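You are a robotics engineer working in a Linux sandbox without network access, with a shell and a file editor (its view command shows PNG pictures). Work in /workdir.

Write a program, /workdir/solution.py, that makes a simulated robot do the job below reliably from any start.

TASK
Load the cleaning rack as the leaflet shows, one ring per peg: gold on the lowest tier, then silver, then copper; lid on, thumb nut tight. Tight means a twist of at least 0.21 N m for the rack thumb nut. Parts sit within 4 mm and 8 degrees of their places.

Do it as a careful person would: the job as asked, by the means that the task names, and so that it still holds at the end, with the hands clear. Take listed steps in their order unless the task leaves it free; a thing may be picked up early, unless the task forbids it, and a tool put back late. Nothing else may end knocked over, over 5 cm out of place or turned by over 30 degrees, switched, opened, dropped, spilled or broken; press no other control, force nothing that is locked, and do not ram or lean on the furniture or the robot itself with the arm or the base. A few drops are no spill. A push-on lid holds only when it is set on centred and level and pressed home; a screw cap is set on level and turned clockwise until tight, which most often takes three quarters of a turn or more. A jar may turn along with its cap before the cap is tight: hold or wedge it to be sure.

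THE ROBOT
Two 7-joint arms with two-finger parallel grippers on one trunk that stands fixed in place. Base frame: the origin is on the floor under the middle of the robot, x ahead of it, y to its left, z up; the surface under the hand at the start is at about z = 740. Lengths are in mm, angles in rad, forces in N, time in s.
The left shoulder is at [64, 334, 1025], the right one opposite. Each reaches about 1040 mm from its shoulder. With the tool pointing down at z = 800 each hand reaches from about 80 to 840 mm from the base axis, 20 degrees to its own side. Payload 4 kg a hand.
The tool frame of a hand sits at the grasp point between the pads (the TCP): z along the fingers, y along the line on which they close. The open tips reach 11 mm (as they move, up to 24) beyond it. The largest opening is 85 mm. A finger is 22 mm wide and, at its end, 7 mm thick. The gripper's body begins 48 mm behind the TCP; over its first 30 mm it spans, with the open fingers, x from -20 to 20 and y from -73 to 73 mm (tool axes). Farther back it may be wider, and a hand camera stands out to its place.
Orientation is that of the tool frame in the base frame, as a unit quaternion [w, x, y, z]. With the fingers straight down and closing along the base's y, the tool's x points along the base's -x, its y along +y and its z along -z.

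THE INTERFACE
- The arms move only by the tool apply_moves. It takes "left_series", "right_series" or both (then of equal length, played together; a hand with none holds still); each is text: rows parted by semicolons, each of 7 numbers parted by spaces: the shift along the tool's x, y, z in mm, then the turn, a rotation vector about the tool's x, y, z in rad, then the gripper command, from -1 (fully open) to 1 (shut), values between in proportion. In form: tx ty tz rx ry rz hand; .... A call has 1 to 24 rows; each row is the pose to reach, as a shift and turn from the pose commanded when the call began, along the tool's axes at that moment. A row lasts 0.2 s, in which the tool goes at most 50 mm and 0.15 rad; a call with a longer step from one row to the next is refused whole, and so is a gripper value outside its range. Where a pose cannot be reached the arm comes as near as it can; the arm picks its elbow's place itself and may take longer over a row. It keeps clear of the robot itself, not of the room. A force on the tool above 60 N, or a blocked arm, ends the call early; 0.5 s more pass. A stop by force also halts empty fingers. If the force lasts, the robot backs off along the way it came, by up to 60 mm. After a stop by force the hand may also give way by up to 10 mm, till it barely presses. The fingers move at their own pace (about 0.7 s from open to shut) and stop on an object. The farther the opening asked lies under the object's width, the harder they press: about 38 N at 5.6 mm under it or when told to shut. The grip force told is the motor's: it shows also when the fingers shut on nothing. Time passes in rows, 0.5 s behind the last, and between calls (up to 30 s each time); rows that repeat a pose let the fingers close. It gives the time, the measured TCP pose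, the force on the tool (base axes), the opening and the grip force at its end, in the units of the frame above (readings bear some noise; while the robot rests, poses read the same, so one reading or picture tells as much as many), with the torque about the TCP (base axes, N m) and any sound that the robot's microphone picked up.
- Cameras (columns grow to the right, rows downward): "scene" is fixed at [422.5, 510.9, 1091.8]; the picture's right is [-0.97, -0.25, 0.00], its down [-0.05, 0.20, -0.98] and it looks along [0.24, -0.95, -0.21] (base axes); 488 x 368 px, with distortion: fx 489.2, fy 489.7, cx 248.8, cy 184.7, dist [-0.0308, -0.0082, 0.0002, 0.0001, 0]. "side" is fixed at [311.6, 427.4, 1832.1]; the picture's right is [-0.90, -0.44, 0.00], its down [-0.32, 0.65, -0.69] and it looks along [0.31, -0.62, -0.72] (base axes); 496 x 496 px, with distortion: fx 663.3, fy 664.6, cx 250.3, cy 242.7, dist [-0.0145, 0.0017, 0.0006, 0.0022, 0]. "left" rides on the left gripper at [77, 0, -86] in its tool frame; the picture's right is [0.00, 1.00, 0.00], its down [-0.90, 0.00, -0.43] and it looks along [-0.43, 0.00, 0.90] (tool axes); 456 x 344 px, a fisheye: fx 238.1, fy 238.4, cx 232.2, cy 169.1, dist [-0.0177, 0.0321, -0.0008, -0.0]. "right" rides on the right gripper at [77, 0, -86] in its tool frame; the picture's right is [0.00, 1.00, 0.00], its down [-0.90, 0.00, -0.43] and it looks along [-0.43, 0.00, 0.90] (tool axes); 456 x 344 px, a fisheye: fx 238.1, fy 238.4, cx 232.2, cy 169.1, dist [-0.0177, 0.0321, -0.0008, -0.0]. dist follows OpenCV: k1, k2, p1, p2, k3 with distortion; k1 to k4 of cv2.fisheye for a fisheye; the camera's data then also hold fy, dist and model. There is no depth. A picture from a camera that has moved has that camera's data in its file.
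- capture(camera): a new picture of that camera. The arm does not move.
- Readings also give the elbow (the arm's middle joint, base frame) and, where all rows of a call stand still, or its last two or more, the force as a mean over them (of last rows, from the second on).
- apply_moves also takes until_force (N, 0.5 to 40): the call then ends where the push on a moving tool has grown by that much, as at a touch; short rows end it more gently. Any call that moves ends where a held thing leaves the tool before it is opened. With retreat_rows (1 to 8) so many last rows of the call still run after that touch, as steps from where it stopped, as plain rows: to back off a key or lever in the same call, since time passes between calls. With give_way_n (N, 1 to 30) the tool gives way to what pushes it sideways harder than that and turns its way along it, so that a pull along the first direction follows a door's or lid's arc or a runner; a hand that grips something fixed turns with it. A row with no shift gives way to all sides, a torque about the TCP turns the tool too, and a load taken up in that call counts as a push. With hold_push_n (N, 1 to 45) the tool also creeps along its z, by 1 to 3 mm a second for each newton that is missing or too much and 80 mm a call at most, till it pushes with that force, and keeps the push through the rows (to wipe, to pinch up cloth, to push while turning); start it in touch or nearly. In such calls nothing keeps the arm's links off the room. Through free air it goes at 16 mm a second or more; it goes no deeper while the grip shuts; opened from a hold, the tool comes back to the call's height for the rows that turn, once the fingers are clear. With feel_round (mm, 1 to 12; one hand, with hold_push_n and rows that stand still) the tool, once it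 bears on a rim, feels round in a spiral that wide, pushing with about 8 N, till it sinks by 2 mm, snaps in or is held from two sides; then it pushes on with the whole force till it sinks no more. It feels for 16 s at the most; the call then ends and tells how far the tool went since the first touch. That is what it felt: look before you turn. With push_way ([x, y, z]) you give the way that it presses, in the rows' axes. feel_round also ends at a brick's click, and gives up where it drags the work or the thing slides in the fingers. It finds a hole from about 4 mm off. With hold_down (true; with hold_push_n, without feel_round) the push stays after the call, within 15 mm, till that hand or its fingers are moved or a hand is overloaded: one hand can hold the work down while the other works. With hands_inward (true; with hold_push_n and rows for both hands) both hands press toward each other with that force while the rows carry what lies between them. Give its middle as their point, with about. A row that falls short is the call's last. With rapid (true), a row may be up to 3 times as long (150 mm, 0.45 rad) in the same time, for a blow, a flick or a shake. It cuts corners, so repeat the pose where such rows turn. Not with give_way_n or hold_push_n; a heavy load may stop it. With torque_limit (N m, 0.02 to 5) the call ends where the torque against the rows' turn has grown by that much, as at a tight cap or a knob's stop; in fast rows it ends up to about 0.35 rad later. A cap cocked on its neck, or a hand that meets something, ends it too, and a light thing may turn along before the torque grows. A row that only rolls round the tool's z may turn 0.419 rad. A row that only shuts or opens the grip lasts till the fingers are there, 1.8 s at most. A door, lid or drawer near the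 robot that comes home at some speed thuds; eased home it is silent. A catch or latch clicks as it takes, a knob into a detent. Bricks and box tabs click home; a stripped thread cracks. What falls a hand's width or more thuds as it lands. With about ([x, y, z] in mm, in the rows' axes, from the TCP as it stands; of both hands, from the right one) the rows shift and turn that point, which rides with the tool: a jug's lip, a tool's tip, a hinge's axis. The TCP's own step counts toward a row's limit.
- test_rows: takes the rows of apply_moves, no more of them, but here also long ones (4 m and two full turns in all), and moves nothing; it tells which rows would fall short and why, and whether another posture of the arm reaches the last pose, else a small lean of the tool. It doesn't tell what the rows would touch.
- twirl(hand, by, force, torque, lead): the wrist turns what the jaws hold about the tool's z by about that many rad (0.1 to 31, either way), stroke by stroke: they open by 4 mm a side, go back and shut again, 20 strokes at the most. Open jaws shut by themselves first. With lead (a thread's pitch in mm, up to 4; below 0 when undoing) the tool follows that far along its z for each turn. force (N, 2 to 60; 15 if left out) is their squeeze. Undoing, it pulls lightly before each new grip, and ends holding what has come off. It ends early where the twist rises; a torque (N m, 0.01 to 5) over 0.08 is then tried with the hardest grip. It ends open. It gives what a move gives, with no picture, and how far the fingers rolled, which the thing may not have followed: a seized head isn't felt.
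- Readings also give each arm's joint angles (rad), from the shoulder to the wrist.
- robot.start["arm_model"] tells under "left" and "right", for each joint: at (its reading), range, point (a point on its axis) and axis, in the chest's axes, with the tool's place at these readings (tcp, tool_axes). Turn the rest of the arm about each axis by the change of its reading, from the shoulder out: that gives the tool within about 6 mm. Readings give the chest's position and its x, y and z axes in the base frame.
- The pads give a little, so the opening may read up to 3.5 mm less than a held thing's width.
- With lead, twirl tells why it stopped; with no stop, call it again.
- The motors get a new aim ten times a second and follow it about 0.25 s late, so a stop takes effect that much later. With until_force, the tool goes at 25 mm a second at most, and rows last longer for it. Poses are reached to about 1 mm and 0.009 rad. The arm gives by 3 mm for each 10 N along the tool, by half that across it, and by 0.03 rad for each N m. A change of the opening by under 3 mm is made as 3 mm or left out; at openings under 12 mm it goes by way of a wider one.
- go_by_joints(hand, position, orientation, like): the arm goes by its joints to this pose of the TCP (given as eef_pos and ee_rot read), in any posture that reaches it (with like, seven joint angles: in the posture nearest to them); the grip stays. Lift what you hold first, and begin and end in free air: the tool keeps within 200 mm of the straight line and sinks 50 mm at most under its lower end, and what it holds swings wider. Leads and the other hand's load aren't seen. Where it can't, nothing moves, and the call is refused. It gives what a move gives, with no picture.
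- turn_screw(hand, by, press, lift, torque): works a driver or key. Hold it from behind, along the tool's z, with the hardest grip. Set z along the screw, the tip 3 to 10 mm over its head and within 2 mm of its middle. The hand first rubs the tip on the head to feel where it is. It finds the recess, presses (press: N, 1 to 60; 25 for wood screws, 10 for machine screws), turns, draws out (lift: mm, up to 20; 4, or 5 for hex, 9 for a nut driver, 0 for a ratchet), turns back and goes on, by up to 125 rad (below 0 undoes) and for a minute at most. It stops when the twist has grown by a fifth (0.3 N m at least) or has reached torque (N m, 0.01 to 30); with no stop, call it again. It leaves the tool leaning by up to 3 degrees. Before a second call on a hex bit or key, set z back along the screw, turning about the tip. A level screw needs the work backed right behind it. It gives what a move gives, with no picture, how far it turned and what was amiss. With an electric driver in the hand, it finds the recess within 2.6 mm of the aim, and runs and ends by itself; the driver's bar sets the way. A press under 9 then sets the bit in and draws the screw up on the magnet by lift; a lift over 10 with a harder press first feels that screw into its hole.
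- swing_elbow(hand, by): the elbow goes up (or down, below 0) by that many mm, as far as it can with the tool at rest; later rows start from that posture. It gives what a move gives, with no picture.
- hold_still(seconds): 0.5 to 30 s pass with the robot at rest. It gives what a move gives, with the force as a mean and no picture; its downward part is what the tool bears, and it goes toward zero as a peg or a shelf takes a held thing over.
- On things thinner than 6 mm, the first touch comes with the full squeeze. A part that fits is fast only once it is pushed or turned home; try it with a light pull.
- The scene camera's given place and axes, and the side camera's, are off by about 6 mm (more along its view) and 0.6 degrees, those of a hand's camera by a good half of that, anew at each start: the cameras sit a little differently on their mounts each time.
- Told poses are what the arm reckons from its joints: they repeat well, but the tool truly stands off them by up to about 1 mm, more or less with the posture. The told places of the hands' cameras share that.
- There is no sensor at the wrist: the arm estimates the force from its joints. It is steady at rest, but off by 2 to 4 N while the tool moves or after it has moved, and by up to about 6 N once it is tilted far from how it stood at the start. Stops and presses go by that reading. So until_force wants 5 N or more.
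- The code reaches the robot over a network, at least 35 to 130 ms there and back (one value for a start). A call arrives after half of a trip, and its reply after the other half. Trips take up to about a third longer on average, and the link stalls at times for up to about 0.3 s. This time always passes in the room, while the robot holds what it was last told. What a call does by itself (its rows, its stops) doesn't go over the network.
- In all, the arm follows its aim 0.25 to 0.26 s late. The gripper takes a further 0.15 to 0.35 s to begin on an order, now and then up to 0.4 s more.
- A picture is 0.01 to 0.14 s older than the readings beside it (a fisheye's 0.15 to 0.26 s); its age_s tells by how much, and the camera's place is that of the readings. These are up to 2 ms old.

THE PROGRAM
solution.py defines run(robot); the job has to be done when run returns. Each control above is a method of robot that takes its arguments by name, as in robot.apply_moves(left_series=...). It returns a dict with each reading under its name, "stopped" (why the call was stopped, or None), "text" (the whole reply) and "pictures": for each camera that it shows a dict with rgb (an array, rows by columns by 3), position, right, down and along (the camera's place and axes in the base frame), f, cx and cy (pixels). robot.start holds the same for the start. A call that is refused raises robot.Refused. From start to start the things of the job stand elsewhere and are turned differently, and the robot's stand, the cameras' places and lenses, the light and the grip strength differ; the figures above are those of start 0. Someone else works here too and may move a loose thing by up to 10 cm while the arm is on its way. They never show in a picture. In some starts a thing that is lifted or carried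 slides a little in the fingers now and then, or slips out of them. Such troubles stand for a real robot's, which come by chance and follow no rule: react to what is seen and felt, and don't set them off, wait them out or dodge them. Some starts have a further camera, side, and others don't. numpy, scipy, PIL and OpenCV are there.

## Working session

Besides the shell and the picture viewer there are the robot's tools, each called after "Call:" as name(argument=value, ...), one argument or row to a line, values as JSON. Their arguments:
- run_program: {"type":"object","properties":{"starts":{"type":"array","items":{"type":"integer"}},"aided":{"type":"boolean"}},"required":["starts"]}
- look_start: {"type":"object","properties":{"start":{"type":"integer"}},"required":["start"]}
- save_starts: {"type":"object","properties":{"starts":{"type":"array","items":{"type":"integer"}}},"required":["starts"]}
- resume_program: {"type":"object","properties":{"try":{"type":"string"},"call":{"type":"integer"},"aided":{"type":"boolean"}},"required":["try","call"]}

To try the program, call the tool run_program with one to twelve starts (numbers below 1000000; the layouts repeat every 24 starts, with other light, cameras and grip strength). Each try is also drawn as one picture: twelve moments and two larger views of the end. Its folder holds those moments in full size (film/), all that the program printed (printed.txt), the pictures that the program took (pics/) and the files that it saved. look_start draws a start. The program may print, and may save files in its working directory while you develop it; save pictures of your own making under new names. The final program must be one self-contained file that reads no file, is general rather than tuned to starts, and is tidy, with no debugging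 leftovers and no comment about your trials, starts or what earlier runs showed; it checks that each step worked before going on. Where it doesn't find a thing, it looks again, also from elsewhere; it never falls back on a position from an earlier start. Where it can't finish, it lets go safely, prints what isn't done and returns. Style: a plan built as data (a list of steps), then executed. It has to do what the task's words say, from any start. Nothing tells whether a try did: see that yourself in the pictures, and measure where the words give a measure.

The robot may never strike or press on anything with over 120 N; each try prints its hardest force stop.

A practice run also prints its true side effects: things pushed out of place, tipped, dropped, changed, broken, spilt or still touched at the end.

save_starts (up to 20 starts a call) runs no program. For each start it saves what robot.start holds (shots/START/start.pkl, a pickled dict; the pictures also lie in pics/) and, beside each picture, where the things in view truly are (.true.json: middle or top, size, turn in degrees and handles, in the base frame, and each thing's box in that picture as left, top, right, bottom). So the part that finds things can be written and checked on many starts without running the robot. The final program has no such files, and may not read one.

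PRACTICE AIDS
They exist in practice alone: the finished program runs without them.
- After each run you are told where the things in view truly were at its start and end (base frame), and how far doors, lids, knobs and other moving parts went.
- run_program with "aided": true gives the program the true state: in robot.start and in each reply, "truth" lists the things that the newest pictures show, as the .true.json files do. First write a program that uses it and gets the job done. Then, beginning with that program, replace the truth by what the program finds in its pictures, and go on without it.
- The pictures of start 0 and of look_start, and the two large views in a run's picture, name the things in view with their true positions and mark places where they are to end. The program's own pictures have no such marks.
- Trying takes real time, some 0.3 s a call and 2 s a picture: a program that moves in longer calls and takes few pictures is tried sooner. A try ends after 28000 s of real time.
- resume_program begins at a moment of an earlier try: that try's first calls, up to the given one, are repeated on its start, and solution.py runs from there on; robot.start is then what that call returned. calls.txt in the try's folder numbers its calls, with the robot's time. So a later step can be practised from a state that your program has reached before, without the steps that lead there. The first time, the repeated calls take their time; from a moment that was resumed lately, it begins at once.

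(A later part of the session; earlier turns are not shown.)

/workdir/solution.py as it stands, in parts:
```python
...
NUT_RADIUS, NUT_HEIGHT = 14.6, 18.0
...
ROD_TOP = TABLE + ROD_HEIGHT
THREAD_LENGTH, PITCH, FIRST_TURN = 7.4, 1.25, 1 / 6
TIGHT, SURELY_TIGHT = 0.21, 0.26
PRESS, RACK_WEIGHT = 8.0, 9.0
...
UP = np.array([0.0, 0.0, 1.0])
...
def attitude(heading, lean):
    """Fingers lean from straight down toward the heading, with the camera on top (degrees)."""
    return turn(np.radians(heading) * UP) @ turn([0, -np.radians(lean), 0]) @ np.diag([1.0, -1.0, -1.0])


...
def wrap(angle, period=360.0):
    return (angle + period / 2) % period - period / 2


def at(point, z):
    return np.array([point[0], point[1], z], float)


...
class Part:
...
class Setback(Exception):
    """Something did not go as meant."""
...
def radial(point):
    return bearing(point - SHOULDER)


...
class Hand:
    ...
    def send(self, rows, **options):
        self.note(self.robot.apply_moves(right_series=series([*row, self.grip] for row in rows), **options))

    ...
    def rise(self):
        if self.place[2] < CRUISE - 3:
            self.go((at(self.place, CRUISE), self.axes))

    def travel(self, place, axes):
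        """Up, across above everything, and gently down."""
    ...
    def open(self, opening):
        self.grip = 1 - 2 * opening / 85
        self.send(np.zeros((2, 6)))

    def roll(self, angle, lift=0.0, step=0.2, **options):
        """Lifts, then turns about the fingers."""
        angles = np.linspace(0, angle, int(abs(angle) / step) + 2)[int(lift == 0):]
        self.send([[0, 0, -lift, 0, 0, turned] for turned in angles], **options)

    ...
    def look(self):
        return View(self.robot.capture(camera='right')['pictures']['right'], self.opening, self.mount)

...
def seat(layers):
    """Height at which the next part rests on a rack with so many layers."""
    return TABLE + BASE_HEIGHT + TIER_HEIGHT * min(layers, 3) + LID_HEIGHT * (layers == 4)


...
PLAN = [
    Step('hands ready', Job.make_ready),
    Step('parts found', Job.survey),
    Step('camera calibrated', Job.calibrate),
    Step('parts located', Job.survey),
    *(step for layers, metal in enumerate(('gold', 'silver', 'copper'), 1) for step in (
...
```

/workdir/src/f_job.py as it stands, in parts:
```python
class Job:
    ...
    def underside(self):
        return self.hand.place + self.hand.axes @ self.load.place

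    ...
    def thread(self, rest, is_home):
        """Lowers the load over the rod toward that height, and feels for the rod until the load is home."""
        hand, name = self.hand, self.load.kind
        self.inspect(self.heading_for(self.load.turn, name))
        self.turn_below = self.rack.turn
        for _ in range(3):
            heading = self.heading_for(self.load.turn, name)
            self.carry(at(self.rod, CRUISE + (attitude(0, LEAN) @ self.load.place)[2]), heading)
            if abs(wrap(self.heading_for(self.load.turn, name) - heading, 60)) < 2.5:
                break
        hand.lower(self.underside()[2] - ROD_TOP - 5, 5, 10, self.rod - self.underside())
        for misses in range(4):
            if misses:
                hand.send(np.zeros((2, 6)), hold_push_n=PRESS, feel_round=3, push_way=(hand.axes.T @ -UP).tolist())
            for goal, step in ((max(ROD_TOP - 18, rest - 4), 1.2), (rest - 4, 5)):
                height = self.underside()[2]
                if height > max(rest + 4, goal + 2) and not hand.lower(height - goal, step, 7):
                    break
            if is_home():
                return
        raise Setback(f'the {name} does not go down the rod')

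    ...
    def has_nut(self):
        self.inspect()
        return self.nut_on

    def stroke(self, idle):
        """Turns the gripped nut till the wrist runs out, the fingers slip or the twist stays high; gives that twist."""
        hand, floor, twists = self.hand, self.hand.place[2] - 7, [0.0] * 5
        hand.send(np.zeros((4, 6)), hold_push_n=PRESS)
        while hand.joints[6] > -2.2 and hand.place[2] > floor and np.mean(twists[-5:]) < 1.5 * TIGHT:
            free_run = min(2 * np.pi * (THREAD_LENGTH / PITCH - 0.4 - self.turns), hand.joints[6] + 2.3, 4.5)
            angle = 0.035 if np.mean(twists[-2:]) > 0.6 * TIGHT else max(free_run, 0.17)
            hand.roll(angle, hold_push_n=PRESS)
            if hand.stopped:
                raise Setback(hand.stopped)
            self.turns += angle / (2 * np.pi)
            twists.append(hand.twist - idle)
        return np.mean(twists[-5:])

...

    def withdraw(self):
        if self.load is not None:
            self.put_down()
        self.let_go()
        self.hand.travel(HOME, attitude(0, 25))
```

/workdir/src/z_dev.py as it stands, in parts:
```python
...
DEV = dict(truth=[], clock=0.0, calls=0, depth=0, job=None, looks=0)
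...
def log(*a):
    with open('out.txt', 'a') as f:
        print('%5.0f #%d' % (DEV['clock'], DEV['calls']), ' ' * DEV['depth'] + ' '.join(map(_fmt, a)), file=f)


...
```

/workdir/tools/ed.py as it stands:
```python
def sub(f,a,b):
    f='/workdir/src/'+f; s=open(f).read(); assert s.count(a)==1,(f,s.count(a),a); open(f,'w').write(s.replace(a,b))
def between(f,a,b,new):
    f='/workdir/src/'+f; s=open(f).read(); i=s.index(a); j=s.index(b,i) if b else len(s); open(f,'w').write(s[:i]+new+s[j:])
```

```bash
cd /workdir && cat tools/probe_press.py; echo ----; cat runs/068_start429511/printed.txt | cut -c1-260 | head -60; ls runs/065_start429511 runs/066_start216003; cat runs/065_start429511/out.txt | cut -c1-220 | tail -20
```

```text
def _yaws(job, tag=''):
    job.hand.look()
    t = {x['name']: x for x in DEV['truth']}
    g = lambda n, k: t[n][k] if n in t else np.nan
    log('YAW', tag, 'rel', wrap(g('rack thumb nut', 'yaw') - g('cleaning rack stand', 'yaw')), 'lid', g('rack lid', 'yaw'), 'stand', g('cleaning rack stand', 'yaw'), g('cleaning rack stand', 'centre'))

def _probe(job):
    hand = job.hand; hand.grip = 1 - 90 / 85
    _yaws(job, 'start')
    height = seat(4) + 25
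    for press in PRESSES:
        idle = []
        hand.roll(hand.joints[6] - 2.3, height - hand.place[2], 0.4)
        for k in range(6):
            hand.roll(0.05); idle.append(hand.twist)
        hand.open(0)
        o = dict(hold_push_n=press) if press else {}
        if press: hand.send(np.zeros((4, 6)), **o)
        z0 = hand.place[2]; tw = []; fz = []; a0 = bearing(hand.axes[:, 0])
        hand.roll(0.3, **o)
        while len(tw) < 24 and hand.place[2] > 877.5:
            hand.roll(0.05, **o); tw.append(hand.twist); fz.append(-hand.weight)
        log('P', press, 'idle %.3f' % np.mean(idle), 'twist %.3f n %d' % (np.mean(tw), len(tw)), 'fz %.1f' % np.mean(fz), 'sank', z0 - hand.place[2], 'turned', wrap(a0 - bearing(hand.axes[:, 0])), 'grip', hand.opening)
        hand.open(45)
        _yaws(job, 'after')
PLAN[:] = [Step('probe', _probe)]
Job.withdraw = lambda self: None
ATTEMPTS = 1
----
The rack is loaded and the nut took 0.00 N m.
runs/065_start429511:
calls.txt
film
film.png
looks.pkl
moves.txt
out.txt
pics
printed.txt
solution.py
states.pkl

runs/066_start216003:
calls.txt
film
film.png
looks.pkl
moves.txt
out.txt
pics
printed.txt
solution.py
states.pkl
  811 #53  YAW  nut -172.00 (677.00, -357.00, 872.00) lid 24.00 stand -102.00
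  837 #73  stroke -0.01 idle 0.02 turns 5.93 z 881.90 q7 -2.21
  837 #74  YAW  nut -70.00 (678.00, -357.00, 871.00) lid 24.00 stand -102.00
  865 #101  stroke 0.22 idle 0.02 turns 6.23 z 877.70 q7 0.07
  865 #102  YAW  nut -129.00 (678.00, -357.00, 871.00) lid 23.00 stand -102.00
  887 #125  stroke 0.26 idle 0.02 turns 6.40 z 877.80 q7 1.07
  887 #126  YAW  nut -133.00 (678.00, -357.00, 871.00) lid 22.00 stand -103.00
  904 #143  stroke 0.27 idle 0.02 turns 6.55 z 877.70 q7 1.30
  904 #144  YAW  nut -134.00 (678.00, -357.00, 871.00) lid 22.00 stand -103.00
  929 #171  stroke 0.17 idle 0.03 turns 6.70 z 876.60 q7 1.36
  929 #172  YAW  nut -136.00 (678.00, -358.00, 871.00) lid 21.00 stand -104.00
  950 #195  stroke 0.21 idle 0.02 turns 6.87 z 878.20 q7 1.24
  950 #196  YAW  nut -138.00 (678.00, -358.00, 871.00) lid 20.00 stand -104.00
  968 #216  stroke 0.15 idle 0.03 turns 7.05 z 878.00 q7 1.22
  968 #217  YAW  nut -140.00 (678.00, -357.00, 871.00) lid 20.00 stand -104.00
  972 #220 tighten turns 7.05 tightness 0.20
  977 #224 inspect L 4 lid[ 683.9 -356.5  845. ] 0.72 h3.8 t50 e[5.9 1.5 0. ] rod [-0.4 -0. ] e [5.5 0.5] free 0 nut True
  977 #224 PRINT thumb nut tight: not yet (the check failed)
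  980 #226 PRINT Not done: thumb nut tight
  980 #226 END looks 18 cpu 1.25
```

```bash
cd /workdir && cat tools/probe_tight.py; cut -c1-200 runs/065_start429511/moves.txt | awk 'NR>=20' | head -110 | sed -E 's/q \[[^]]*\]//' | cut -c1-150
```

```text
def _yaws(job, tag=''):
    job.hand.look()
    t = {x['name']: x for x in DEV['truth']}
    g = lambda n, k: t[n][k] if n in t else None
    log('YAW', tag, 'nut', g('rack thumb nut', 'yaw'), g('rack thumb nut', 'centre'), 'lid', g('rack lid', 'yaw'), 'stand', g('cleaning rack stand', 'yaw'))

def RESUME(job):
    job.hand.grip = 0.0
    job.hand.look()
    s = [x for x in DEV['truth'] if x['name'] == 'rack lid'][0]['centre']
    job.layers, job.nut_on, job.turns = 4, True, FIRST_TURN
    job.rack = Part('lid', at(s, seat(3)), 1.0, UP); job.rod = job.rack.place
    job.hand.mount = np.array([0, 0, 1e-3, 0, 0, 0])
    del PLAN[:[s.goal for s in PLAN].index('thumb nut tight')]
    _yaws(job, 'start')

_stroke = Job.stroke
def _s(self, idle):
    r = _stroke(self, idle)
    log('stroke', r, 'idle', idle, 'turns', self.turns, 'z', self.hand.place[2], 'q7', self.hand.joints[6])
    _yaws(self)
    return r
Job.stroke = _s
ATTEMPTS = 1
 740.4 #24 tighten n 2 [ 676.9 -357.8  882.5] h -126 l 0  f [-3.3  2.5  6.5] mz 0.0 w 30.1 22.6 {'hold_push_n': 8.0}  
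 742.4 #26 tighten n 2 [ 676.8 -357.8  882.5] h -126 l 0  f [-0.6  2.1 -0.5] mz -0.02 w 44.8 0.1   
 747.4 #27 tighten n 13 [ 677.1 -358.7  885.5] h 135 l 0  f [-2.   1.6  0.2] mz -0.01 w 44.8 0.0   
 749.2 #28 tighten n 2 [ 676.9 -357.7  885.8] h 135 l 0  f [-0.1  2.6  0.3] mz -0.06 w 30.1 22.8   
 750.6 #29 tighten n 4 [ 676.9 -357.6  885.8] h 135 l 0  f [-2.9  2.   9.1] mz -0.07 w 30.1 22.5 {'hold_push_n': 8.0}  
 757.2 #30 tighten n 21 [ 677.  -357.5  884.5] h -103 l 0  f [-3.4  2.3  7.7] mz 0.13 w 30.1 23.1 {'hold_push_n': 8.0}  
 758.4 #31 tighten n 2 [ 677.  -357.5  884.4] h -125 l 0  f [-3.1  2.3  9.1] mz 0.02 w 30.1 23.1 {'hold_push_n': 8.0}  
 760.4 #33 tighten n 2 [ 677.  -357.5  884.4] h -125 l 0  f [-0.4  2.2  0.6] mz 0.01 w 44.8 0.1   
 765.5 #34 tighten n 13 [ 676.9 -358.1  884.4] h 136 l 0  f [-1.   2.6  0.4] mz -0.02 w 44.8 0.0   
 767.0 #35 tighten n 2 [ 677.4 -357.8  884.3] h 136 l 0  f [1.1 2.6 0.9] mz 0.04 w 30.1 23.1   
 768.4 #36 tighten n 4 [ 677.3 -357.9  884.1] h 135 l 0  f [-2.   1.8  8.4] mz 0.02 w 30.1 23.0 {'hold_push_n': 8.0}  
 775.2 #37 tighten n 21 [ 677.2 -357.4  882.5] h -105 l 0  f [-3.2  3.1  7.4] mz -0.02 w 30.1 22.5 {'hold_push_n': 8.0}  
 776.4 #38 tighten n 3 [ 677.3 -357.5  882.4] h -129 l 0  f [-2.2  3.3  7.2] mz 0.05 w 30.1 22.8 {'hold_push_n': 8.0}  
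 778.2 #40 tighten n 2 [ 677.3 -357.5  882.4] h -129 l 0  f [-0.3  1.4 -0.2] mz 0.06 w 44.8 0.0   
 783.2 #41 tighten n 13 [ 677.2 -357.5  884.9] h 131 l 0  f [-0.9  2.2  1.6] mz -0.13 w 44.8 0.0   
 784.6 #42 tighten n 2 [ 677.  -357.7  884.1] h 131 l 0  f [0.4 2.5 1. ] mz -0.13 w 30.4 22.8   
 785.9 #43 tighten n 4 [ 677.  -357.7  884.1] h 131 l 0  f [-2.2  2.4  8.3] mz -0.14 w 30.4 23.1 {'hold_push_n': 8.0}  
 792.6 #44 tighten n 21 [ 676.9 -357.8  882.6] h -105 l 0  f [-1.8  2.6  8.3] mz -0.01 w 30.1 22.6 {'hold_push_n': 8.0}  
 793.8 #45 tighten n 3 [ 677.  -357.8  882.3] h -130 l 0  f [-3.3  2.8  7.2] mz 0.03 w 30.1 23.0 {'hold_push_n': 8.0}  
 795.6 #47 tighten n 2 [ 676.9 -357.9  882.3] h -130 l 0  f [-0.9  2.6 -0.9] mz 0.01 w 44.8 0.0   
 800.6 #48 tighten n 13 [ 676.9 -358.3  884.4] h 130 l 0  f [0.  2.4 0.2] mz -0.05 w 44.8 0.0   
 802.0 #49 tighten n 2 [ 677.1 -357.8  884.4] h 130 l 0  f [ 2.3  2.3 -0.1] mz -0.04 w 30.4 23.0   
 803.3 #50 tighten n 4 [ 677.4 -357.8  884.3] h 130 l 0  f [-0.6  0.9  8.4] mz -0.02 w 30.4 23.3 {'hold_push_n': 8.0}  
 810.0 #51 tighten n 21 [ 677.2 -357.1  883. ] h -105 l 0  f [-0.9  2.2  7. ] mz 0.03 w 30.1 22.3 {'hold_push_n': 8.0}  
 811.1 #52 tighten n 3 [ 677.4 -357.1  882.9] h -130 l 0  f [-3.1  2.   9. ] mz 0.06 w 30.1 22.8 {'hold_push_n': 8.0}  
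 813.0 #54 tighten n 2 [ 677.4 -357.2  882.9] h -130 l 0  f [-1.3  1.2  1. ] mz 0.02 w 44.8 0.2   
 818.0 #55 tighten n 13 [ 676.  -358.3  883.5] h 131 l 0  f [-1.6  0.9  0.3] mz -0.06 w 44.8 0.0   
 819.5 #56 tighten n 2 [ 677.3 -357.8  884. ] h 131 l 0  f [0.2 2.2 1. ] mz -0.07 w 30.4 22.8   
 820.9 #57 tighten n 4 [ 677.3 -357.8  884. ] h 131 l 0  f [-0.9  2.6  8.1] mz -0.1 w 30.4 22.9 {'hold_push_n': 8.0}  
 824.4 #58 tighten n 10 [ 677.3 -357.7  883.3] h 17 l 0  f [-4.2  2.1  8.9] mz 0.0 w 30.4 22.8 {'hold_push_n': 8.0}  
 825.2 #59 tighten n 1 [ 677.3 -357.7  883.1] h 7 l 0  f [-3.1  3.5  8.9] mz -0.13 w 30.4 23.0 {'hold_push_n': 8.0}  
 826.2 #60 tighten n 1 [ 677.4 -357.7  883. ] h -2 l 0  f [-1.6  2.9  6.2] mz 0.16 w 30.4 23.0 {'hold_push_n': 8.0}  
 827.0 #61 tighten n 1 [ 677.4 -357.8  882.9] h -12 l 0  f [-2.6  3.5  7.9] mz 0.07 w 30.4 22.5 {'hold_push_n': 8.0}  
 827.8 #62 tighten n 1 [ 677.4 -357.8  882.8] h -22 l 0  f [-2.3  2.9  8.7] mz 0.16 w 30.4 22.9 {'hold_push_n': 8.0}  
 828.6 #63 tighten n 1 [ 677.5 -357.7  882.8] h -32 l 0  f [-1.8  2.1  7.6] mz -0.08 w 30.4 22.2 {'hold_push_n': 8.0}  
 829.5 #64 tighten n 1 [ 677.5 -357.8  882.7] h -41 l 0  f [-2.2  2.   6.5] mz 0.05 w 30.4 23.0 {'hold_push_n': 8.0}  
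 830.3 #65 tighten n 1 [ 677.4 -357.8  882.6] h -51 l 0  f [-1.4  4.   8.7] mz 0.05 w 30.4 22.7 {'hold_push_n': 8.0}  
 831.1 #66 tighten n 1 [ 677.5 -357.9  882.5] h -61 l 0  f [0.  3.5 7.7] mz 0.05 w 30.4 23.2 {'hold_push_n': 8.0}  
 831.9 #67 tighten n 1 [ 677.4 -357.9  882.5] h -70 l 0  f [-1.8  2.4  8.9] mz 0.06 w 30.4 22.4 {'hold_push_n': 8.0}  
 832.7 #68 tighten n 1 [ 677.4 -357.9  882.5] h -80 l 0  f [-3.1  1.2  8.9] mz -0.04 w 30.4 22.6 {'hold_push_n': 8.0}  
 833.5 #69 tighten n 1 [ 677.4 -357.9  882.4] h -90 l 0  f [-1.8  1.8  6.2] mz -0.05 w 30.4 23.1 {'hold_push_n': 8.0}  
 834.4 #70 tighten n 1 [ 677.4 -357.9  882.3] h -100 l 0  f [-1.7  3.2  6.6] mz 0.0 w 30.4 22.4 {'hold_push_n': 8.0}  
 835.2 #71 tighten n 1 [ 677.3 -357.9  882. ] h -109 l 0  f [-2.4  1.7  6.7] mz -0.09 w 30.4 23.1 {'hold_push_n': 8.0}  
 836.0 #72 tighten n 1 [ 677.3 -357.9  882. ] h -119 l 0  f [-3.8  2.8  9.6] mz 0.21 w 30.4 22.6 {'hold_push_n': 8.0}  
 836.8 #73 tighten n 1 [ 677.3 -357.9  881.9] h -129 l 0  f [-4.9  3.8  6.2] mz -0.02 w 30.4 23.1 {'hold_push_n': 8.0}  
 838.6 #75 tighten n 2 [ 677.3 -357.9  881.8] h -129 l 0  f [-2.4  3.2 -0.8] mz -0.06 w 44.8 0.1   
 843.6 #76 tighten n 13 [ 676.4 -358.   884.4] h 130 l 0  f [-1.5  1.9 -0.7] mz 0.1 w 44.8 0.1   
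 845.6 #77 tighten n 2 [ 677.  -357.3  884.8] h 129 l 0  f [0.9 2.6 0. ] mz 0.08 w 30.4 23.0   
 847.0 #78 tighten n 4 [ 677.  -357.3  884.8] h 129 l 0  f [-0.8  2.8  8.5] mz 0.07 w 30.4 23.2 {'hold_push_n': 8.0}  
 847.8 #79 tighten n 1 [ 677.1 -357.2  884.7] h 120 l 0  f [-1.8  2.7  8.4] mz 0.07 w 30.4 22.3 {'hold_push_n': 8.0}  
 848.6 #80 tighten n 1 [ 677.2 -357.3  884.6] h 110 l 0  f [-0.8  3.   6.6] mz 0.12 w 30.4 22.6 {'hold_push_n': 8.0}  
 849.4 #81 tighten n 1 [ 677.3 -357.3  884.5] h 101 l 0  f [-2.7  3.4  9.1] mz 0.11 w 30.4 22.7 {'hold_push_n': 8.0}  
 850.2 #82 tighten n 1 [ 677.4 -357.2  884.5] h 91 l 0  f [-0.5  2.9  7.8] mz 0.08 w 30.4 22.6 {'hold_push_n': 8.0}  
 851.0 #83 tighten n 1 [ 677.6 -357.4  884.2] h 81 l 0  f [-0.9  3.4  8.2] mz 0.16 w 30.4 23.4 {'hold_push_n': 8.0}  
 851.8 #84 tighten n 1 [ 677.3 -358.3  882.8] h 71 l 0  f [-0.8  2.1  5.6] mz 0.03 w 30.1 22.9 {'hold_push_n': 8.0}  
 852.6 #85 tighten n 1 [ 677.1 -358.4  882.3] h 62 l 0  f [-0.3  1.7  7.7] mz 0.17 w 29.6 22.9 {'hold_push_n': 8.0}  
 853.4 #86 tighten n 1 [ 676.8 -358.6  882. ] h 52 l 1  f [-2.2  1.7  7.2] mz 0.31 w 30.1 22.8 {'hold_push_n': 8.0}  
 854.1 #87 tighten n 1 [ 676.8 -358.5  881.9] h 50 l 0  f [-1.   2.8  6.9] mz 0.29 w 30.1 22.6 {'hold_push_n': 8.0}  
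 854.9 #88 tighten n 1 [ 676.7 -358.6  881.7] h 48 l 0  f [-1.2  3.4  6.6] mz 0.22 w 30.1 22.9 {'hold_push_n': 8.0}  
 855.6 #89 tighten n 1 [ 676.7 -358.2  881.4] h 46 l 0  f [-0.9  3.4  6.4] mz 0.22 w 30.4 22.9 {'hold_push_n': 8.0}  
 856.4 #90 tighten n 1 [ 676.7 -358.2  881. ] h 44 l 0  f [-2.5  4.   8.6] mz 0.26 w 30.4 23.0 {'hold_push_n': 8.0}  
 857.1 #91 tighten n 1 [ 676.7 -358.3  880.7] h 42 l 0  f [-2.1  3.3  7.5] mz 0.36 w 30.4 23.0 {'hold_push_n': 8.0}  
 857.9 #92 tighten n 1 [ 676.7 -358.2  880.4] h 40 l 0  f [-1.2  4.   7.3] mz 0.24 w 30.4 22.7 {'hold_push_n': 8.0}  
 858.6 #93 tighten n 1 [ 676.6 -358.4  880.2] h 38 l 0  f [-1.5  3.2  6.7] mz 0.2 w 30.1 22.9 {'hold_push_n': 8.0}  
 859.3 #94 tighten n 1 [ 676.7 -358.3  879.9] h 36 l 0  f [-2.1  2.5  7.6] mz 0.2 w 30.1 22.4 {'hold_push_n': 8.0}  
 860.1 #95 tighten n 1 [ 676.9 -358.3  879.5] h 34 l 0  f [-1.7  3.   5.8] mz 0.2 w 30.1 22.8 {'hold_push_n': 8.0}  
 860.8 #96 tighten n 1 [ 677.1 -358.1  879.3] h 32 l 0  f [-4.   3.6  8. ] mz 0.19 w 29.6 22.7 {'hold_push_n': 8.0}  
 861.6 #97 tighten n 1 [ 677.2 -358.1  879. ] h 30 l 0  f [-3.4  2.4  9.2] mz 0.13 w 30.1 22.9 {'hold_push_n': 8.0}  
 862.3 #98 tighten n 1 [ 677.1 -357.9  879.1] h 28 l 0  f [-2.6  2.5  6.7] mz 0.25 w 30.1 22.5 {'hold_push_n': 8.0}  
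 863.1 #99 tighten n 1 [ 677.2 -357.8  878.9] h 26 l 0  f [-2.6  2.1  6.2] mz 0.32 w 30.1 22.9 {'hold_push_n': 8.0}  
 863.8 #100 tighten n 1 [ 677.3 -357.7  878.1] h 24 l 0  f [-3.   3.1  7.5] mz 0.25 w 30.1 22.2 {'hold_push_n': 8.0}  
 864.6 #101 tighten n 1 [ 677.4 -357.6  877.7] h 22 l 0  f [-2.2  2.6  7.1] mz 0.26 w 30.4 22.7 {'hold_push_n': 8.0}  
 866.4 #103 tighten n 2 [ 677.3 -357.6  877.7] h 22 l 0  f [-0.7  2.6 -0.9] mz 0.1 w 44.8 0.0   
 869.3 #104 tighten n 7 [ 676.9 -358.6  885.2] h 150 l 0  f [-0.3  2.4 -0.8] mz -0.04 w 44.8 0.0   
 870.8 #105 tighten n 2 [ 677.2 -357.6  884.9] h 149 l 0  f [ 0.8  3.4 -0.4] mz -0.04 w 30.4 22.6   
 872.2 #106 tighten n 4 [ 677.2 -357.6  884.9] h 149 l 0  f [-0.7  3.1  8. ] mz -0.09 w 30.4 22.9 {'hold_push_n': 8.0}  
 873.0 #107 tighten n 1 [ 677.2 -357.4  883.5] h 140 l 0  f [-2.1  2.7  7.5] mz 0.32 w 30.1 23.1 {'hold_push_n': 8.0}  
 873.7 #108 tighten n 1 [ 677.1 -357.4  883.3] h 138 l 0  f [-0.3  3.6  7.3] mz 0.26 w 30.1 23.0 {'hold_push_n': 8.0}  
 874.5 #109 tighten n 1 [ 677.2 -357.4  883. ] h 136 l 0  f [1.  3.6 8. ] mz 0.22 w 30.4 22.7 {'hold_push_n': 8.0}  
 875.2 #110 tighten n 1 [ 677.2 -357.5  882.7] h 134 l 0  f [-0.2  3.1  7.6] mz 0.26 w 30.4 22.9 {'hold_push_n': 8.0}  
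 876.0 #111 tighten n 1 [ 677.3 -357.6  882.5] h 132 l 0  f [-0.7  3.3  7.2] mz 0.17 w 30.4 23.0 {'hold_push_n': 8.0}  
 876.7 #112 tighten n 1 [ 677.2 -357.5  882.2] h 130 l 1  f [-0.4  3.5  7.6] mz 0.16 w 30.4 22.8 {'hold_push_n': 8.0}  
 877.5 #113 tighten n 1 [ 677.5 -357.7  882.3] h 128 l 0  f [-1.3  4.5  7.1] mz 0.13 w 30.4 23.0 {'hold_push_n': 8.0}  
 878.3 #114 tighten n 1 [ 677.8 -358.1  881.1] h 118 l 1  f [0.1 1.8 5.6] mz 0.31 w 29.6 23.1 {'hold_push_n': 8.0}  
 879.0 #115 tighten n 1 [ 677.9 -358.1  880.9] h 116 l 0  f [-0.8  0.9  7.5] mz 0.31 w 30.1 23.0 {'hold_push_n': 8.0}  
 879.8 #116 tighten n 1 [ 677.8 -358.   880.7] h 114 l 0  f [0.1 2.1 8.1] mz 0.3 w 30.1 22.5 {'hold_push_n': 8.0}  
 880.6 #117 tighten n 1 [ 677.5 -357.7  880.4] h 112 l 0  f [0.2 3.5 7.7] mz 0.09 w 30.1 22.7 {'hold_push_n': 8.0}  
 881.4 #118 tighten n 1 [ 677.5 -357.9  880.2] h 110 l 0  f [0.5 3.8 7.7] mz 0.19 w 30.4 22.2 {'hold_push_n': 8.0}  
 882.3 #119 tighten n 1 [ 677.6 -358.3  878.7] h 100 l 0  f [-0.4  2.2  6.3] mz 0.13 w 30.1 23.1 {'hold_push_n': 8.0}  
 883.0 #120 tighten n 1 [ 677.5 -358.   878.6] h 98 l 0  f [1.5 2.2 5.6] mz 0.18 w 30.1 23.2 {'hold_push_n': 8.0}  
 883.8 #121 tighten n 1 [ 677.5 -358.   878.5] h 97 l 0  f [3.  3.4 7.1] mz 0.25 w 29.6 23.3 {'hold_push_n': 8.0}  
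 884.5 #122 tighten n 1 [ 677.6 -358.1  878.2] h 95 l 0  f [0.6 3.3 7. ] mz 0.29 w 29.6 22.9 {'hold_push_n': 8.0}  
 885.3 #123 tighten n 1 [ 677.6 -358.   878.3] h 93 l 0  f [2.2 0.8 8. ] mz 0.38 w 30.1 23.1 {'hold_push_n': 8.0}  
 886.0 #124 tighten n 1 [ 677.7 -357.9  878. ] h 91 l 0  f [-0.4  1.4  8.4] mz 0.26 w 30.1 22.7 {'hold_push_n': 8.0}  
 886.8 #125 tighten n 1 [ 677.6 -357.9  877.8] h 88 l 0  f [-0.2  3.2  8.3] mz 0.22 w 30.1 22.7 {'hold_push_n': 8.0}  
 888.8 #127 tighten n 2 [ 677.6 -357.9  877.8] h 88 l 0  f [-0.8  1.7  0.9] mz 0.02 w 44.8 0.1   
 890.8 #128 tighten n 5 [ 676.5 -357.9  885.3] h 159 l 0  f [-1.8  0.7 -0.5] mz 0.03 w 44.8 0.1   
 892.9 #129 tighten n 2 [ 676.5 -357.6  884.9] h 158 l 0  f [-0.2  2.  -1.3] mz 0.01 w 30.1 22.6   
 894.2 #130 tighten n 4 [ 676.5 -357.6  884.9] h 158 l 0  f [-3.9  1.4  9.2] mz 0.05 w 30.1 23.0 {'hold_push_n': 8.0}  
 895.0 #131 tighten n 1 [ 676.9 -357.6  883.3] h 149 l 0  f [-0.3  3.4  8.2] mz 0.14 w 30.4 23.1 {'hold_push_n': 8.0}  
 895.8 #132 tighten n 1 [ 677.5 -357.8  882.4] h 139 l 0  f [-1.9  2.2  5.6] mz 0.21 w 29.6 22.9 {'hold_push_n': 8.0}  
 896.5 #133 tighten n 1 [ 677.5 -357.9  882.2] h 137 l 0  f [-0.3  1.   7. ] mz 0.25 w 30.1 22.4 {'hold_push_n': 8.0}  
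 897.3 #134 tighten n 1 [ 677.4 -357.8  882. ] h 135 l 1  f [-2.   2.7  7.8] mz 0.28 w 30.1 22.8 {'hold_push_n': 8.0}  
 898.0 #135 tighten n 1 [ 677.6 -357.9  881.8] h 133 l 0  f [0.9 2.5 6.6] mz 0.28 w 30.1 22.4 {'hold_push_n': 8.0}  
 898.8 #136 tighten n 1 [ 677.5 -357.8  881.6] h 131 l 0  f [0.  3.1 8.1] mz 0.16 w 30.4 22.8 {'hold_push_n': 8.0}  
 899.5 #137 tighten n 1 [ 677.7 -357.8  881.2] h 129 l 0  f [-2.   3.2  8.9] mz 0.13 w 30.4 23.1 {'hold_push_n': 8.0}  
 900.4 #138 tighten n 1 [ 677.4 -357.6  880. ] h 120 l 0  f [-0.8  2.6  4.3] mz 0.14 w 30.1 23.0 {'hold_push_n': 8.0}  
 901.2 #139 tighten n 1 [ 677.6 -358.1  879.2] h 110 l 0  f [0.8 3.  3.8] mz 0.32 w 30.1 22.3 {'hold_push_n': 8.0}  
 902.0 #140 tighten n 1 [ 677.7 -358.1  878.9] h 108 l 0  f [-1.   2.8  6.3] mz 0.29 w 30.4 23.0 {'hold_push_n': 8.0}  
 902.7 #141 tighten n 1 [ 677.4 -357.9  878.6] h 105 l 0  f [-2.2  3.1  6.9] mz 0.28 w 30.4 23.0 {'hold_push_n': 8.0}  
```

```bash
cd /workdir && python3 - <<'EOF'
exec(open('/workdir/tools/ed.py').read())
sub('src/f_job.py', '''            if misses:
                hand.send(np.zeros((2, 6)), hold_push_n''', '''            if misses and self.underside()[2] > ROD_TOP - 6:  # farther down, feeling round would only drag the rack
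                hand.send(np.zeros((2, 6)), hold_push_n''')
between('src/f_job.py', '    def stroke(self, idle):', '    def withdraw(self):', '''    def stroke(self, idle, press):
        """Turns the gripped nut till the wrist runs out, the fingers slip or the twist stays high; gives that twist."""
        hand, floor, twists = self.hand, self.hand.place[2] - 7, [0.0] * 5
        hand.send(np.zeros((4, 6)), hold_push_n=press)
        while hand.joints[6] > -2.2 and hand.place[2] > floor and np.mean(twists[-5:]) < 1.5 * TIGHT:
            free_run = min(2 * np.pi * (THREAD_LENGTH / PITCH - 0.4 - self.turns), hand.joints[6] + 2.3, 4.5)
            angle = 0.035 if np.mean(twists[-2:]) > 0.6 * TIGHT else max(free_run, 0.17)
            hand.roll(angle, hold_push_n=press)
            if hand.stopped:
                raise Setback(hand.stopped)
            self.turns += angle / (2 * np.pi)
            twists.append(hand.twist - idle)
        return np.mean(twists[-5:])

    def tighten(self):
        """Screws the nut down in strokes, pressing on it: harder if the rack turns along, less if the fingers slip.

        A twist counts at once if it is well over the mark, both against the idle hand and as its drop when the
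        fingers open. Short of that, the mean over many strokes decides."""
        hand, height, press, idle, twists = self.hand, seat(4) + 28, PRESS, [], []
        hand.open(45)
        hand.travel(at(self.rod, height), attitude(radial(self.rod), 0))
        for _ in range(22):
            idle.append(hand.twist)
            hand.roll(hand.joints[6] - 2.3, height - hand.place[2], 0.4)
            hand.open(0)
            idle.append(hand.twist)
            if abs(hand.opening - 2 * NUT_RADIUS) > 3:
                raise Setback('the grip missed the nut')
            gripped_at = hand.place[2]
            twists.append(self.stroke(np.mean(idle), press))
            held, slipped = hand.twist, gripped_at - hand.place[2] > 5
            hand.open(45)
            self.tightness = min(twists[-1], held - hand.twist)
            if self.tightness >= SURELY_TIGHT:
                break
            if twists[-1] > 0.6 * TIGHT:
                press = float(np.clip(press + (-1 if slipped else 1), 5, 12))
        else:
            self.tightness = np.mean(twists[-10:])
        hand.rise()

    def is_tight(self):
        return self.has_nut() and self.tightness >= TIGHT

''')
EOF
cat tools/ed.py; git diff --stat 2>/dev/null | tail -1; python3 tools/build.py final; diff solution.py versions_final_b.py
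```

```text
def sub(f,a,b):
    f='/workdir/src/'+f; s=open(f).read(); assert s.count(a)==1,(f,s.count(a),a); open(f,'w').write(s.replace(a,b))
def between(f,a,b,new):
    f='/workdir/src/'+f; s=open(f).read(); i=s.index(a); j=s.index(b,i) if b else len(s); open(f,'w').write(s[:i]+new+s[j:])
final 1135 linesTraceback (most recent call last):
  File "<stdin>", line 2, in <module>
  File "<string>", line 2, in sub
FileNotFoundError: [Errno 2] No such file or directory: '/workdir/src/src/f_job.py'
```

```bash
cd /workdir && python3 - <<'EOF'
exec(open('/workdir/tools/ed.py').read())
sub('f_job.py', '''            if misses:
                hand.send(np.zeros((2, 6)), hold_push_n''', '''            if misses and self.underside()[2] > ROD_TOP - 6:  # farther down, feeling round would only drag the rack
                hand.send(np.zeros((2, 6)), hold_push_n''')
between('f_job.py', '    def stroke(self, idle):', '    def withdraw(self):', '''    def stroke(self, idle, press):
        """Turns the gripped nut till the wrist runs out, the fingers slip or the twist stays high; gives that twist."""
        hand, floor, twists = self.hand, self.hand.place[2] - 7, [0.0] * 5
        hand.send(np.zeros((4, 6)), hold_push_n=press)
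        while hand.joints[6] > -2.2 and hand.place[2] > floor and np.mean(twists[-5:]) < 1.5 * TIGHT:
            free_run = min(2 * np.pi * (THREAD_LENGTH / PITCH - 0.4 - self.turns), hand.joints[6] + 2.3, 4.5)
            angle = 0.035 if np.mean(twists[-2:]) > 0.6 * TIGHT else max(free_run, 0.17)
            hand.roll(angle, hold_push_n=press)
            if hand.stopped:
                raise Setback(hand.stopped)
            self.turns += angle / (2 * np.pi)
            twists.append(hand.twist - idle)
        return np.mean(twists[-5:])

    def tighten(self):
        """Screws the nut down in strokes, pressing on it: harder if the rack turns along, less if the fingers slip.

        A twist counts at once if it is well over the mark, both against the idle hand and as its drop when the
        fingers open. Short of that, the mean over many strokes decides."""
        hand, height, press, idle, twists = self.hand, seat(4) + 28, PRESS, [], []
        hand.open(45)
        hand.travel(at(self.rod, height), attitude(radial(self.rod), 0))
        for _ in range(22):
            idle.append(hand.twist)
            hand.roll(hand.joints[6] - 2.3, height - hand.place[2], 0.4)
            hand.open(0)
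            idle.append(hand.twist)
            if abs(hand.opening - 2 * NUT_RADIUS) > 3:
                raise Setback('the grip missed the nut')
            gripped_at = hand.place[2]
            twists.append(self.stroke(np.mean(idle), press))
            held, slipped = hand.twist, gripped_at - hand.place[2] > 5
            hand.open(45)
            self.tightness = min(twists[-1], held - hand.twist)
            if self.tightness >= SURELY_TIGHT:
                break
            if twists[-1] > 0.6 * TIGHT:
                press = float(np.clip(press + (-1 if slipped else 1), 5, 12))
        else:
            self.tightness = np.mean(twists[-10:])
        hand.rise()

    def is_tight(self):
        return self.has_nut() and self.tightness >= TIGHT

''')
EOF
python3 tools/build.py final; diff solution.py versions_final_b.py | head -20
cat > tools/probe_tight.py <<'EOF'

def _yaws(job, tag=''):
    job.hand.look()
    t = {x['name']: x for x in DEV['truth']}
    g = lambda n, k: t[n][k] if n in t else np.nan
    log('YAW', tag, 'rel', wrap(g('rack thumb nut', 'yaw') - g('cleaning rack stand', 'yaw')), g('rack thumb nut', 'centre'), 'lid', g('rack lid', 'yaw'), 'stand', g('cleaning rack stand', 'yaw'))

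def RESUME(job):
    job.hand.grip = 0.0
    job.hand.look()
    s = [x for x in DEV['truth'] if x['name'] == 'rack lid'][0]['centre']
    job.layers, job.nut_on, job.turns = 4, True, FIRST_TURN
    job.rack = Part('lid', at(s, seat(3)), 1.0, UP); job.rod = job.rack.place
    job.hand.mount = np.array([0, 0, 1e-3, 0, 0, 0])
    del PLAN[:[s.goal for s in PLAN].index('thumb nut tight')]
    _yaws(job, 'start')

_stroke = Job.stroke
def _s(self, idle, press):
    z = self.hand.place[2]
    r = _stroke(self, idle, press)
    log('stroke', r, 'press', press, 'idle', idle, 'turns', self.turns, 'sank', z - self.hand.place[2], 'q7', self.hand.joints[6])
    _yaws(self)
    return r
Job.stroke = _s
ATTEMPTS = 1
EOF
python3 tools/build.py && cat tools/probe_tight.py >> solution.py
```

```text
final 1142 lines
910c910
<             if misses and self.underside()[2] > ROD_TOP - 6:  # farther down, feeling round would only drag the rack
---
>             if misses:
1037c1037
<     def stroke(self, idle, press):
---
>     def stroke(self, idle):
1040c1040
<         hand.send(np.zeros((4, 6)), hold_push_n=press)
---
>         hand.send(np.zeros((4, 6)), hold_push_n=PRESS)
1044c1044
<             hand.roll(angle, hold_push_n=press)
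---
>             hand.roll(angle, hold_push_n=PRESS)
1052c1052
<         """Screws the nut down in strokes, pressing on it: harder if the rack turns along, less if the fingers slip.
---
>         """Screws the nut down in strokes, pressing on it so that the rack does not turn along.
dev 1314 lines
```

Call:
resume_program(
  try="064_start429511",
  call=366,
  aided=true,
)

```text
start 429511: the program ran to its end; ended at 955 s after 200 calls; force stops 0; side effects: none; picture: runs/071_start429511/film.png
truly, at the start (base frame, mm): cleaning rack stand middle [676.0, -356.0, 807.0], turned -100.0 degrees; peg tier middle [556.0, -538.0, 756.0], turned -142.0 degrees; plain gold ring middle [640.0, -128.0, 760.0], turned -90.0 degrees; plain gold ring middle [695.0, -232.0, 760.0], turned -90.0 degrees; plain gold ring middle [749.0, -180.0, 760.0], turned -121.0 degrees; peg tier middle [692.0, -487.0, 756.0], turned -72.0 degrees; plain silver ring middle [640.0, -180.0, 760.0], turned -90.0 degrees; plain silver ring middle [695.0, -128.0, 760.0], turned -90.0 degrees; plain silver ring middle [750.0, -232.0, 760.0], turned -90.0 degrees; peg tier middle [820.0, -495.0, 756.0], turned -40.0 degrees; plain copper ring middle [640.0, -232.0, 760.0], turned -90.0 degrees; plain copper ring middle [695.0, -180.0, 760.0], turned -90.0 degrees; plain copper ring middle [750.0, -130.0, 760.0], turned -99.0 degrees; rack lid middle [539.0, -341.0, 749.0], turned 19.0 degrees; rack thumb nut middle [841.0, -263.0, 749.0], turned -113.0 degrees; rouge bar middle [585.0, -15.0, 767.0], turned -96.0 degrees
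truly, at the end (base frame, mm): cleaning rack stand middle [663.0, -361.0, 807.0], turned 153.0 degrees; peg tier middle [662.0, -361.0, 829.0], turned -23.0 degrees; plain gold ring middle [692.0, -356.0, 759.0], turned 52.0 degrees; plain gold ring middle [651.0, -390.0, 759.0], turned -22.0 degrees; plain gold ring middle [642.0, -339.0, 759.0], turned -173.0 degrees; peg tier middle [663.0, -361.0, 767.0], turned 100.0 degrees; plain silver ring middle [694.0, -357.0, 790.0], turned 99.0 degrees; plain silver ring middle [644.0, -337.0, 790.0], turned -143.0 degrees; plain silver ring middle [652.0, -390.0, 790.0], turned -16.0 degrees; peg tier middle [663.0, -361.0, 798.0], turned 99.0 degrees; plain copper ring middle [651.0, -390.0, 821.0], turned -27.0 degrees; plain copper ring middle [694.0, -358.0, 821.0], turned 50.0 degrees; plain copper ring middle [644.0, -337.0, 821.0], turned 152.0 degrees; rack lid middle [662.0, -361.0, 853.0], turned -83.0 degrees; rack thumb nut middle [663.0, -361.0, 871.0], turned 120.0 degrees; transformer cover middle [565.0, -670.0, 766.0], turned -90.0 degrees
thumb nut tight: not yet (stopped in row 1 (right hand): the held thing left the tool; the commanded pose is now the measured one)
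Not done: thumb nut tight
```

```bash
cd /workdir && cp versions_final_b.py solution.py; cut -c1-200 runs/071_start429511/out.txt
```

```text
    0 #2 YAW start rel -65.00 (677.00, -357.00, 878.00) lid 24.00 stand -101.00
    0 #2 == thumb nut tight
  706 #10  stroke -0.01 press 8.00 idle 0.07 turns 0.86 sank 1.40 q7 -2.25
  706 #11  YAW  rel 48.00 (677.00, -356.00, 877.00) lid 23.00 stand -103.00
  723 #17  stroke -0.00 press 8.00 idle 0.06 turns 1.59 sank 1.40 q7 -2.24
  723 #18  YAW  rel 148.00 (678.00, -356.00, 876.00) lid 22.00 stand -104.00
  740 #24  stroke -0.01 press 8.00 idle 0.07 turns 2.30 sank 1.70 q7 -2.25
  740 #25  YAW  rel -110.00 (678.00, -356.00, 875.00) lid 21.00 stand -104.00
  758 #31  stroke 0.01 press 8.00 idle 0.04 turns 3.02 sank 1.90 q7 -2.25
  758 #32  YAW  rel -6.00 (678.00, -356.00, 875.00) lid 21.00 stand -104.00
  776 #38  stroke 0.01 press 8.00 idle 0.05 turns 3.75 sank 1.50 q7 -2.25
  776 #39  YAW  rel 91.00 (678.00, -356.00, 874.00) lid 21.00 stand -104.00
  794 #45  stroke 0.01 press 8.00 idle 0.05 turns 4.46 sank 2.20 q7 -2.26
  794 #46  YAW  rel -164.00 (678.00, -356.00, 873.00) lid 21.00 stand -104.00
  812 #52  stroke -0.01 press 8.00 idle 0.04 turns 5.20 sank 1.30 q7 -2.25
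  812 #53  YAW  rel -68.00 (679.00, -356.00, 872.00) lid 21.00 stand -104.00
  836 #72  stroke -0.07 press 8.00 idle 0.03 turns 5.90 sank 2.20 q7 -2.20
  836 #73  YAW  rel 40.00 (679.00, -356.00, 871.00) lid 21.00 stand -104.00
  869 #107  stroke 0.28 press 8.00 idle 0.03 turns 6.24 sank 7.00 q7 -0.07
  869 #108  YAW  rel -28.00 (679.00, -356.00, 871.00) lid 20.00 stand -105.00
  892 #132  stroke 0.16 press 7.00 idle 0.03 turns 6.48 sank 7.20 q7 0.74
  892 #133  YAW  rel -30.00 (678.00, -363.00, 871.00) lid 7.00 stand -118.00
  917 #159  stroke 0.21 press 6.00 idle 0.03 turns 6.77 sank 7.10 q7 0.48
  917 #160  YAW  rel -32.00 (676.00, -364.00, 871.00) lid -23.00 stand -147.00
  950 #197  NOTE stopped in row 1 (right hand): the held thing left the tool; the commanded pose is now the measured one ['stopped in row 1 (right hand): the held thing left the tool; the commanded po
  950 #197 PRINT thumb nut tight: not yet (stopped in row 1 (right hand): the held thing left the tool; the commanded pose is now the measured one)
  954 #200 PRINT Not done: thumb nut tight
  954 #200 END looks 13 cpu 0.80
```

```bash
cd /workdir && python3 - <<'EOF'
exec(open('/workdir/tools/ed.py').read())
sub('f_job.py', "(-1 if slipped else 1), 5, 12))", "(-1 if slipped else 1), PRESS, 1.5 * PRESS))")
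sub('f_job.py', "pressing on it: harder if the rack turns along, less if the fingers slip.", "pressing on it, and harder if the rack turns along before the fingers slip.")
EOF
python3 tools/build.py && cat tools/probe_tight.py >> solution.py
```

```text
dev 1314 lines
```

Call:
resume_program(
  try="064_start429511",
  call=366,
  aided=true,
)

```text
start 429511: the program ran to its end; ended at 1111 s after 368 calls; force stops 0; side effects: none; picture: runs/072_start429511/film.png
truly, at the start (base frame, mm): cleaning rack stand middle [676.0, -356.0, 807.0], turned -100.0 degrees; peg tier middle [556.0, -538.0, 756.0], turned -142.0 degrees; plain gold ring middle [640.0, -128.0, 760.0], turned -90.0 degrees; plain gold ring middle [695.0, -232.0, 760.0], turned -90.0 degrees; plain gold ring middle [749.0, -180.0, 760.0], turned -121.0 degrees; peg tier middle [692.0, -487.0, 756.0], turned -72.0 degrees; plain silver ring middle [640.0, -180.0, 760.0], turned -90.0 degrees; plain silver ring middle [695.0, -128.0, 760.0], turned -90.0 degrees; plain silver ring middle [750.0, -232.0, 760.0], turned -90.0 degrees; peg tier middle [820.0, -495.0, 756.0], turned -40.0 degrees; plain copper ring middle [640.0, -232.0, 760.0], turned -90.0 degrees; plain copper ring middle [695.0, -180.0, 760.0], turned -90.0 degrees; plain copper ring middle [750.0, -130.0, 760.0], turned -99.0 degrees; rack lid middle [539.0, -341.0, 749.0], turned 19.0 degrees; rack thumb nut middle [841.0, -263.0, 749.0], turned -113.0 degrees; rouge bar middle [585.0, -15.0, 767.0], turned -96.0 degrees
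truly, at the end (base frame, mm): cleaning rack stand middle [678.0, -358.0, 807.0], turned -109.0 degrees; peg tier middle [678.0, -358.0, 829.0], turned 75.0 degrees; plain gold ring middle [669.0, -328.0, 759.0], turned 150.0 degrees; plain gold ring middle [709.0, -363.0, 759.0], turned 77.0 degrees; plain gold ring middle [659.0, -381.0, 759.0], turned -74.0 degrees; peg tier middle [678.0, -358.0, 767.0], turned -162.0 degrees; plain silver ring middle [669.0, -329.0, 790.0], turned -163.0 degrees; plain silver ring middle [658.0, -380.0, 790.0], turned -42.0 degrees; plain silver ring middle [709.0, -364.0, 790.0], turned 82.0 degrees; peg tier middle [678.0, -358.0, 798.0], turned -163.0 degrees; plain copper ring middle [709.0, -366.0, 821.0], turned 76.0 degrees; plain copper ring middle [670.0, -329.0, 821.0], turned 151.0 degrees; plain copper ring middle [657.0, -379.0, 821.0], turned -102.0 degrees; rack lid middle [678.0, -358.0, 853.0], turned 15.0 degrees; rack thumb nut middle [678.0, -358.0, 871.0], turned -150.0 degrees; transformer cover middle [565.0, -670.0, 766.0], turned -90.0 degrees
thumb nut tight: not yet (the check failed)
Not done: thumb nut tight
```

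Call:
resume_program(
  try="064_start216003",
  call=369,
  aided=true,
)

```text
start 216003: the program ran to its end; ended at 913 s after 123 calls; force stops 0; side effects: none; picture: runs/073_start216003/film.png
truly, at the start (base frame, mm): cleaning rack stand middle [714.0, -352.0, 807.0], turned -75.0 degrees; peg tier middle [567.0, -548.0, 756.0], turned 100.0 degrees; plain gold ring middle [640.0, -128.0, 760.0], turned -90.0 degrees; plain gold ring middle [695.0, -232.0, 760.0], turned -90.0 degrees; plain gold ring middle [750.0, -180.0, 760.0], turned -90.0 degrees; peg tier middle [705.0, -495.0, 756.0], turned -65.0 degrees; plain silver ring middle [640.0, -180.0, 760.0], turned -90.0 degrees; plain silver ring middle [695.0, -128.0, 760.0], turned -90.0 degrees; plain silver ring middle [750.0, -232.0, 760.0], turned -90.0 degrees; peg tier middle [820.0, -495.0, 756.0], turned -40.0 degrees; plain copper ring middle [640.0, -232.0, 760.0], turned -90.0 degrees; plain copper ring middle [695.0, -180.0, 760.0], turned -90.0 degrees; plain copper ring middle [750.0, -128.0, 760.0], turned -90.0 degrees; rack lid middle [585.0, -341.0, 749.0], turned -96.0 degrees; rack thumb nut middle [575.0, -237.0, 749.0], turned -109.0 degrees; rouge bar middle [585.0, -15.0, 767.0], turned -96.0 degrees
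truly, at the end (base frame, mm): cleaning rack stand middle [726.0, -349.0, 807.0], turned -82.0 degrees; peg tier middle [726.0, -350.0, 829.0], turned -37.0 degrees; plain gold ring middle [715.0, -320.0, 759.0], turned 151.0 degrees; plain gold ring middle [706.0, -373.0, 759.0], turned -38.0 degrees; plain gold ring middle [758.0, -353.0, 759.0], turned 35.0 degrees; peg tier middle [726.0, -349.0, 767.0], turned -159.0 degrees; plain silver ring middle [716.0, -322.0, 790.0], turned 156.0 degrees; plain silver ring middle [708.0, -373.0, 790.0], turned -38.0 degrees; plain silver ring middle [757.0, -353.0, 790.0], turned 87.0 degrees; peg tier middle [726.0, -349.0, 798.0], turned -159.0 degrees; plain copper ring middle [758.0, -353.0, 821.0], turned 38.0 degrees; plain copper ring middle [708.0, -375.0, 821.0], turned -82.0 degrees; plain copper ring middle [714.0, -322.0, 821.0], turned 157.0 degrees; rack lid middle [726.0, -349.0, 853.0], turned -97.0 degrees; rack thumb nut middle [726.0, -349.0, 871.0], turned -148.0 degrees; transformer cover middle [565.0, -670.0, 766.0], turned -90.0 degrees
The rack is loaded and the nut took 0.27 N m.
```

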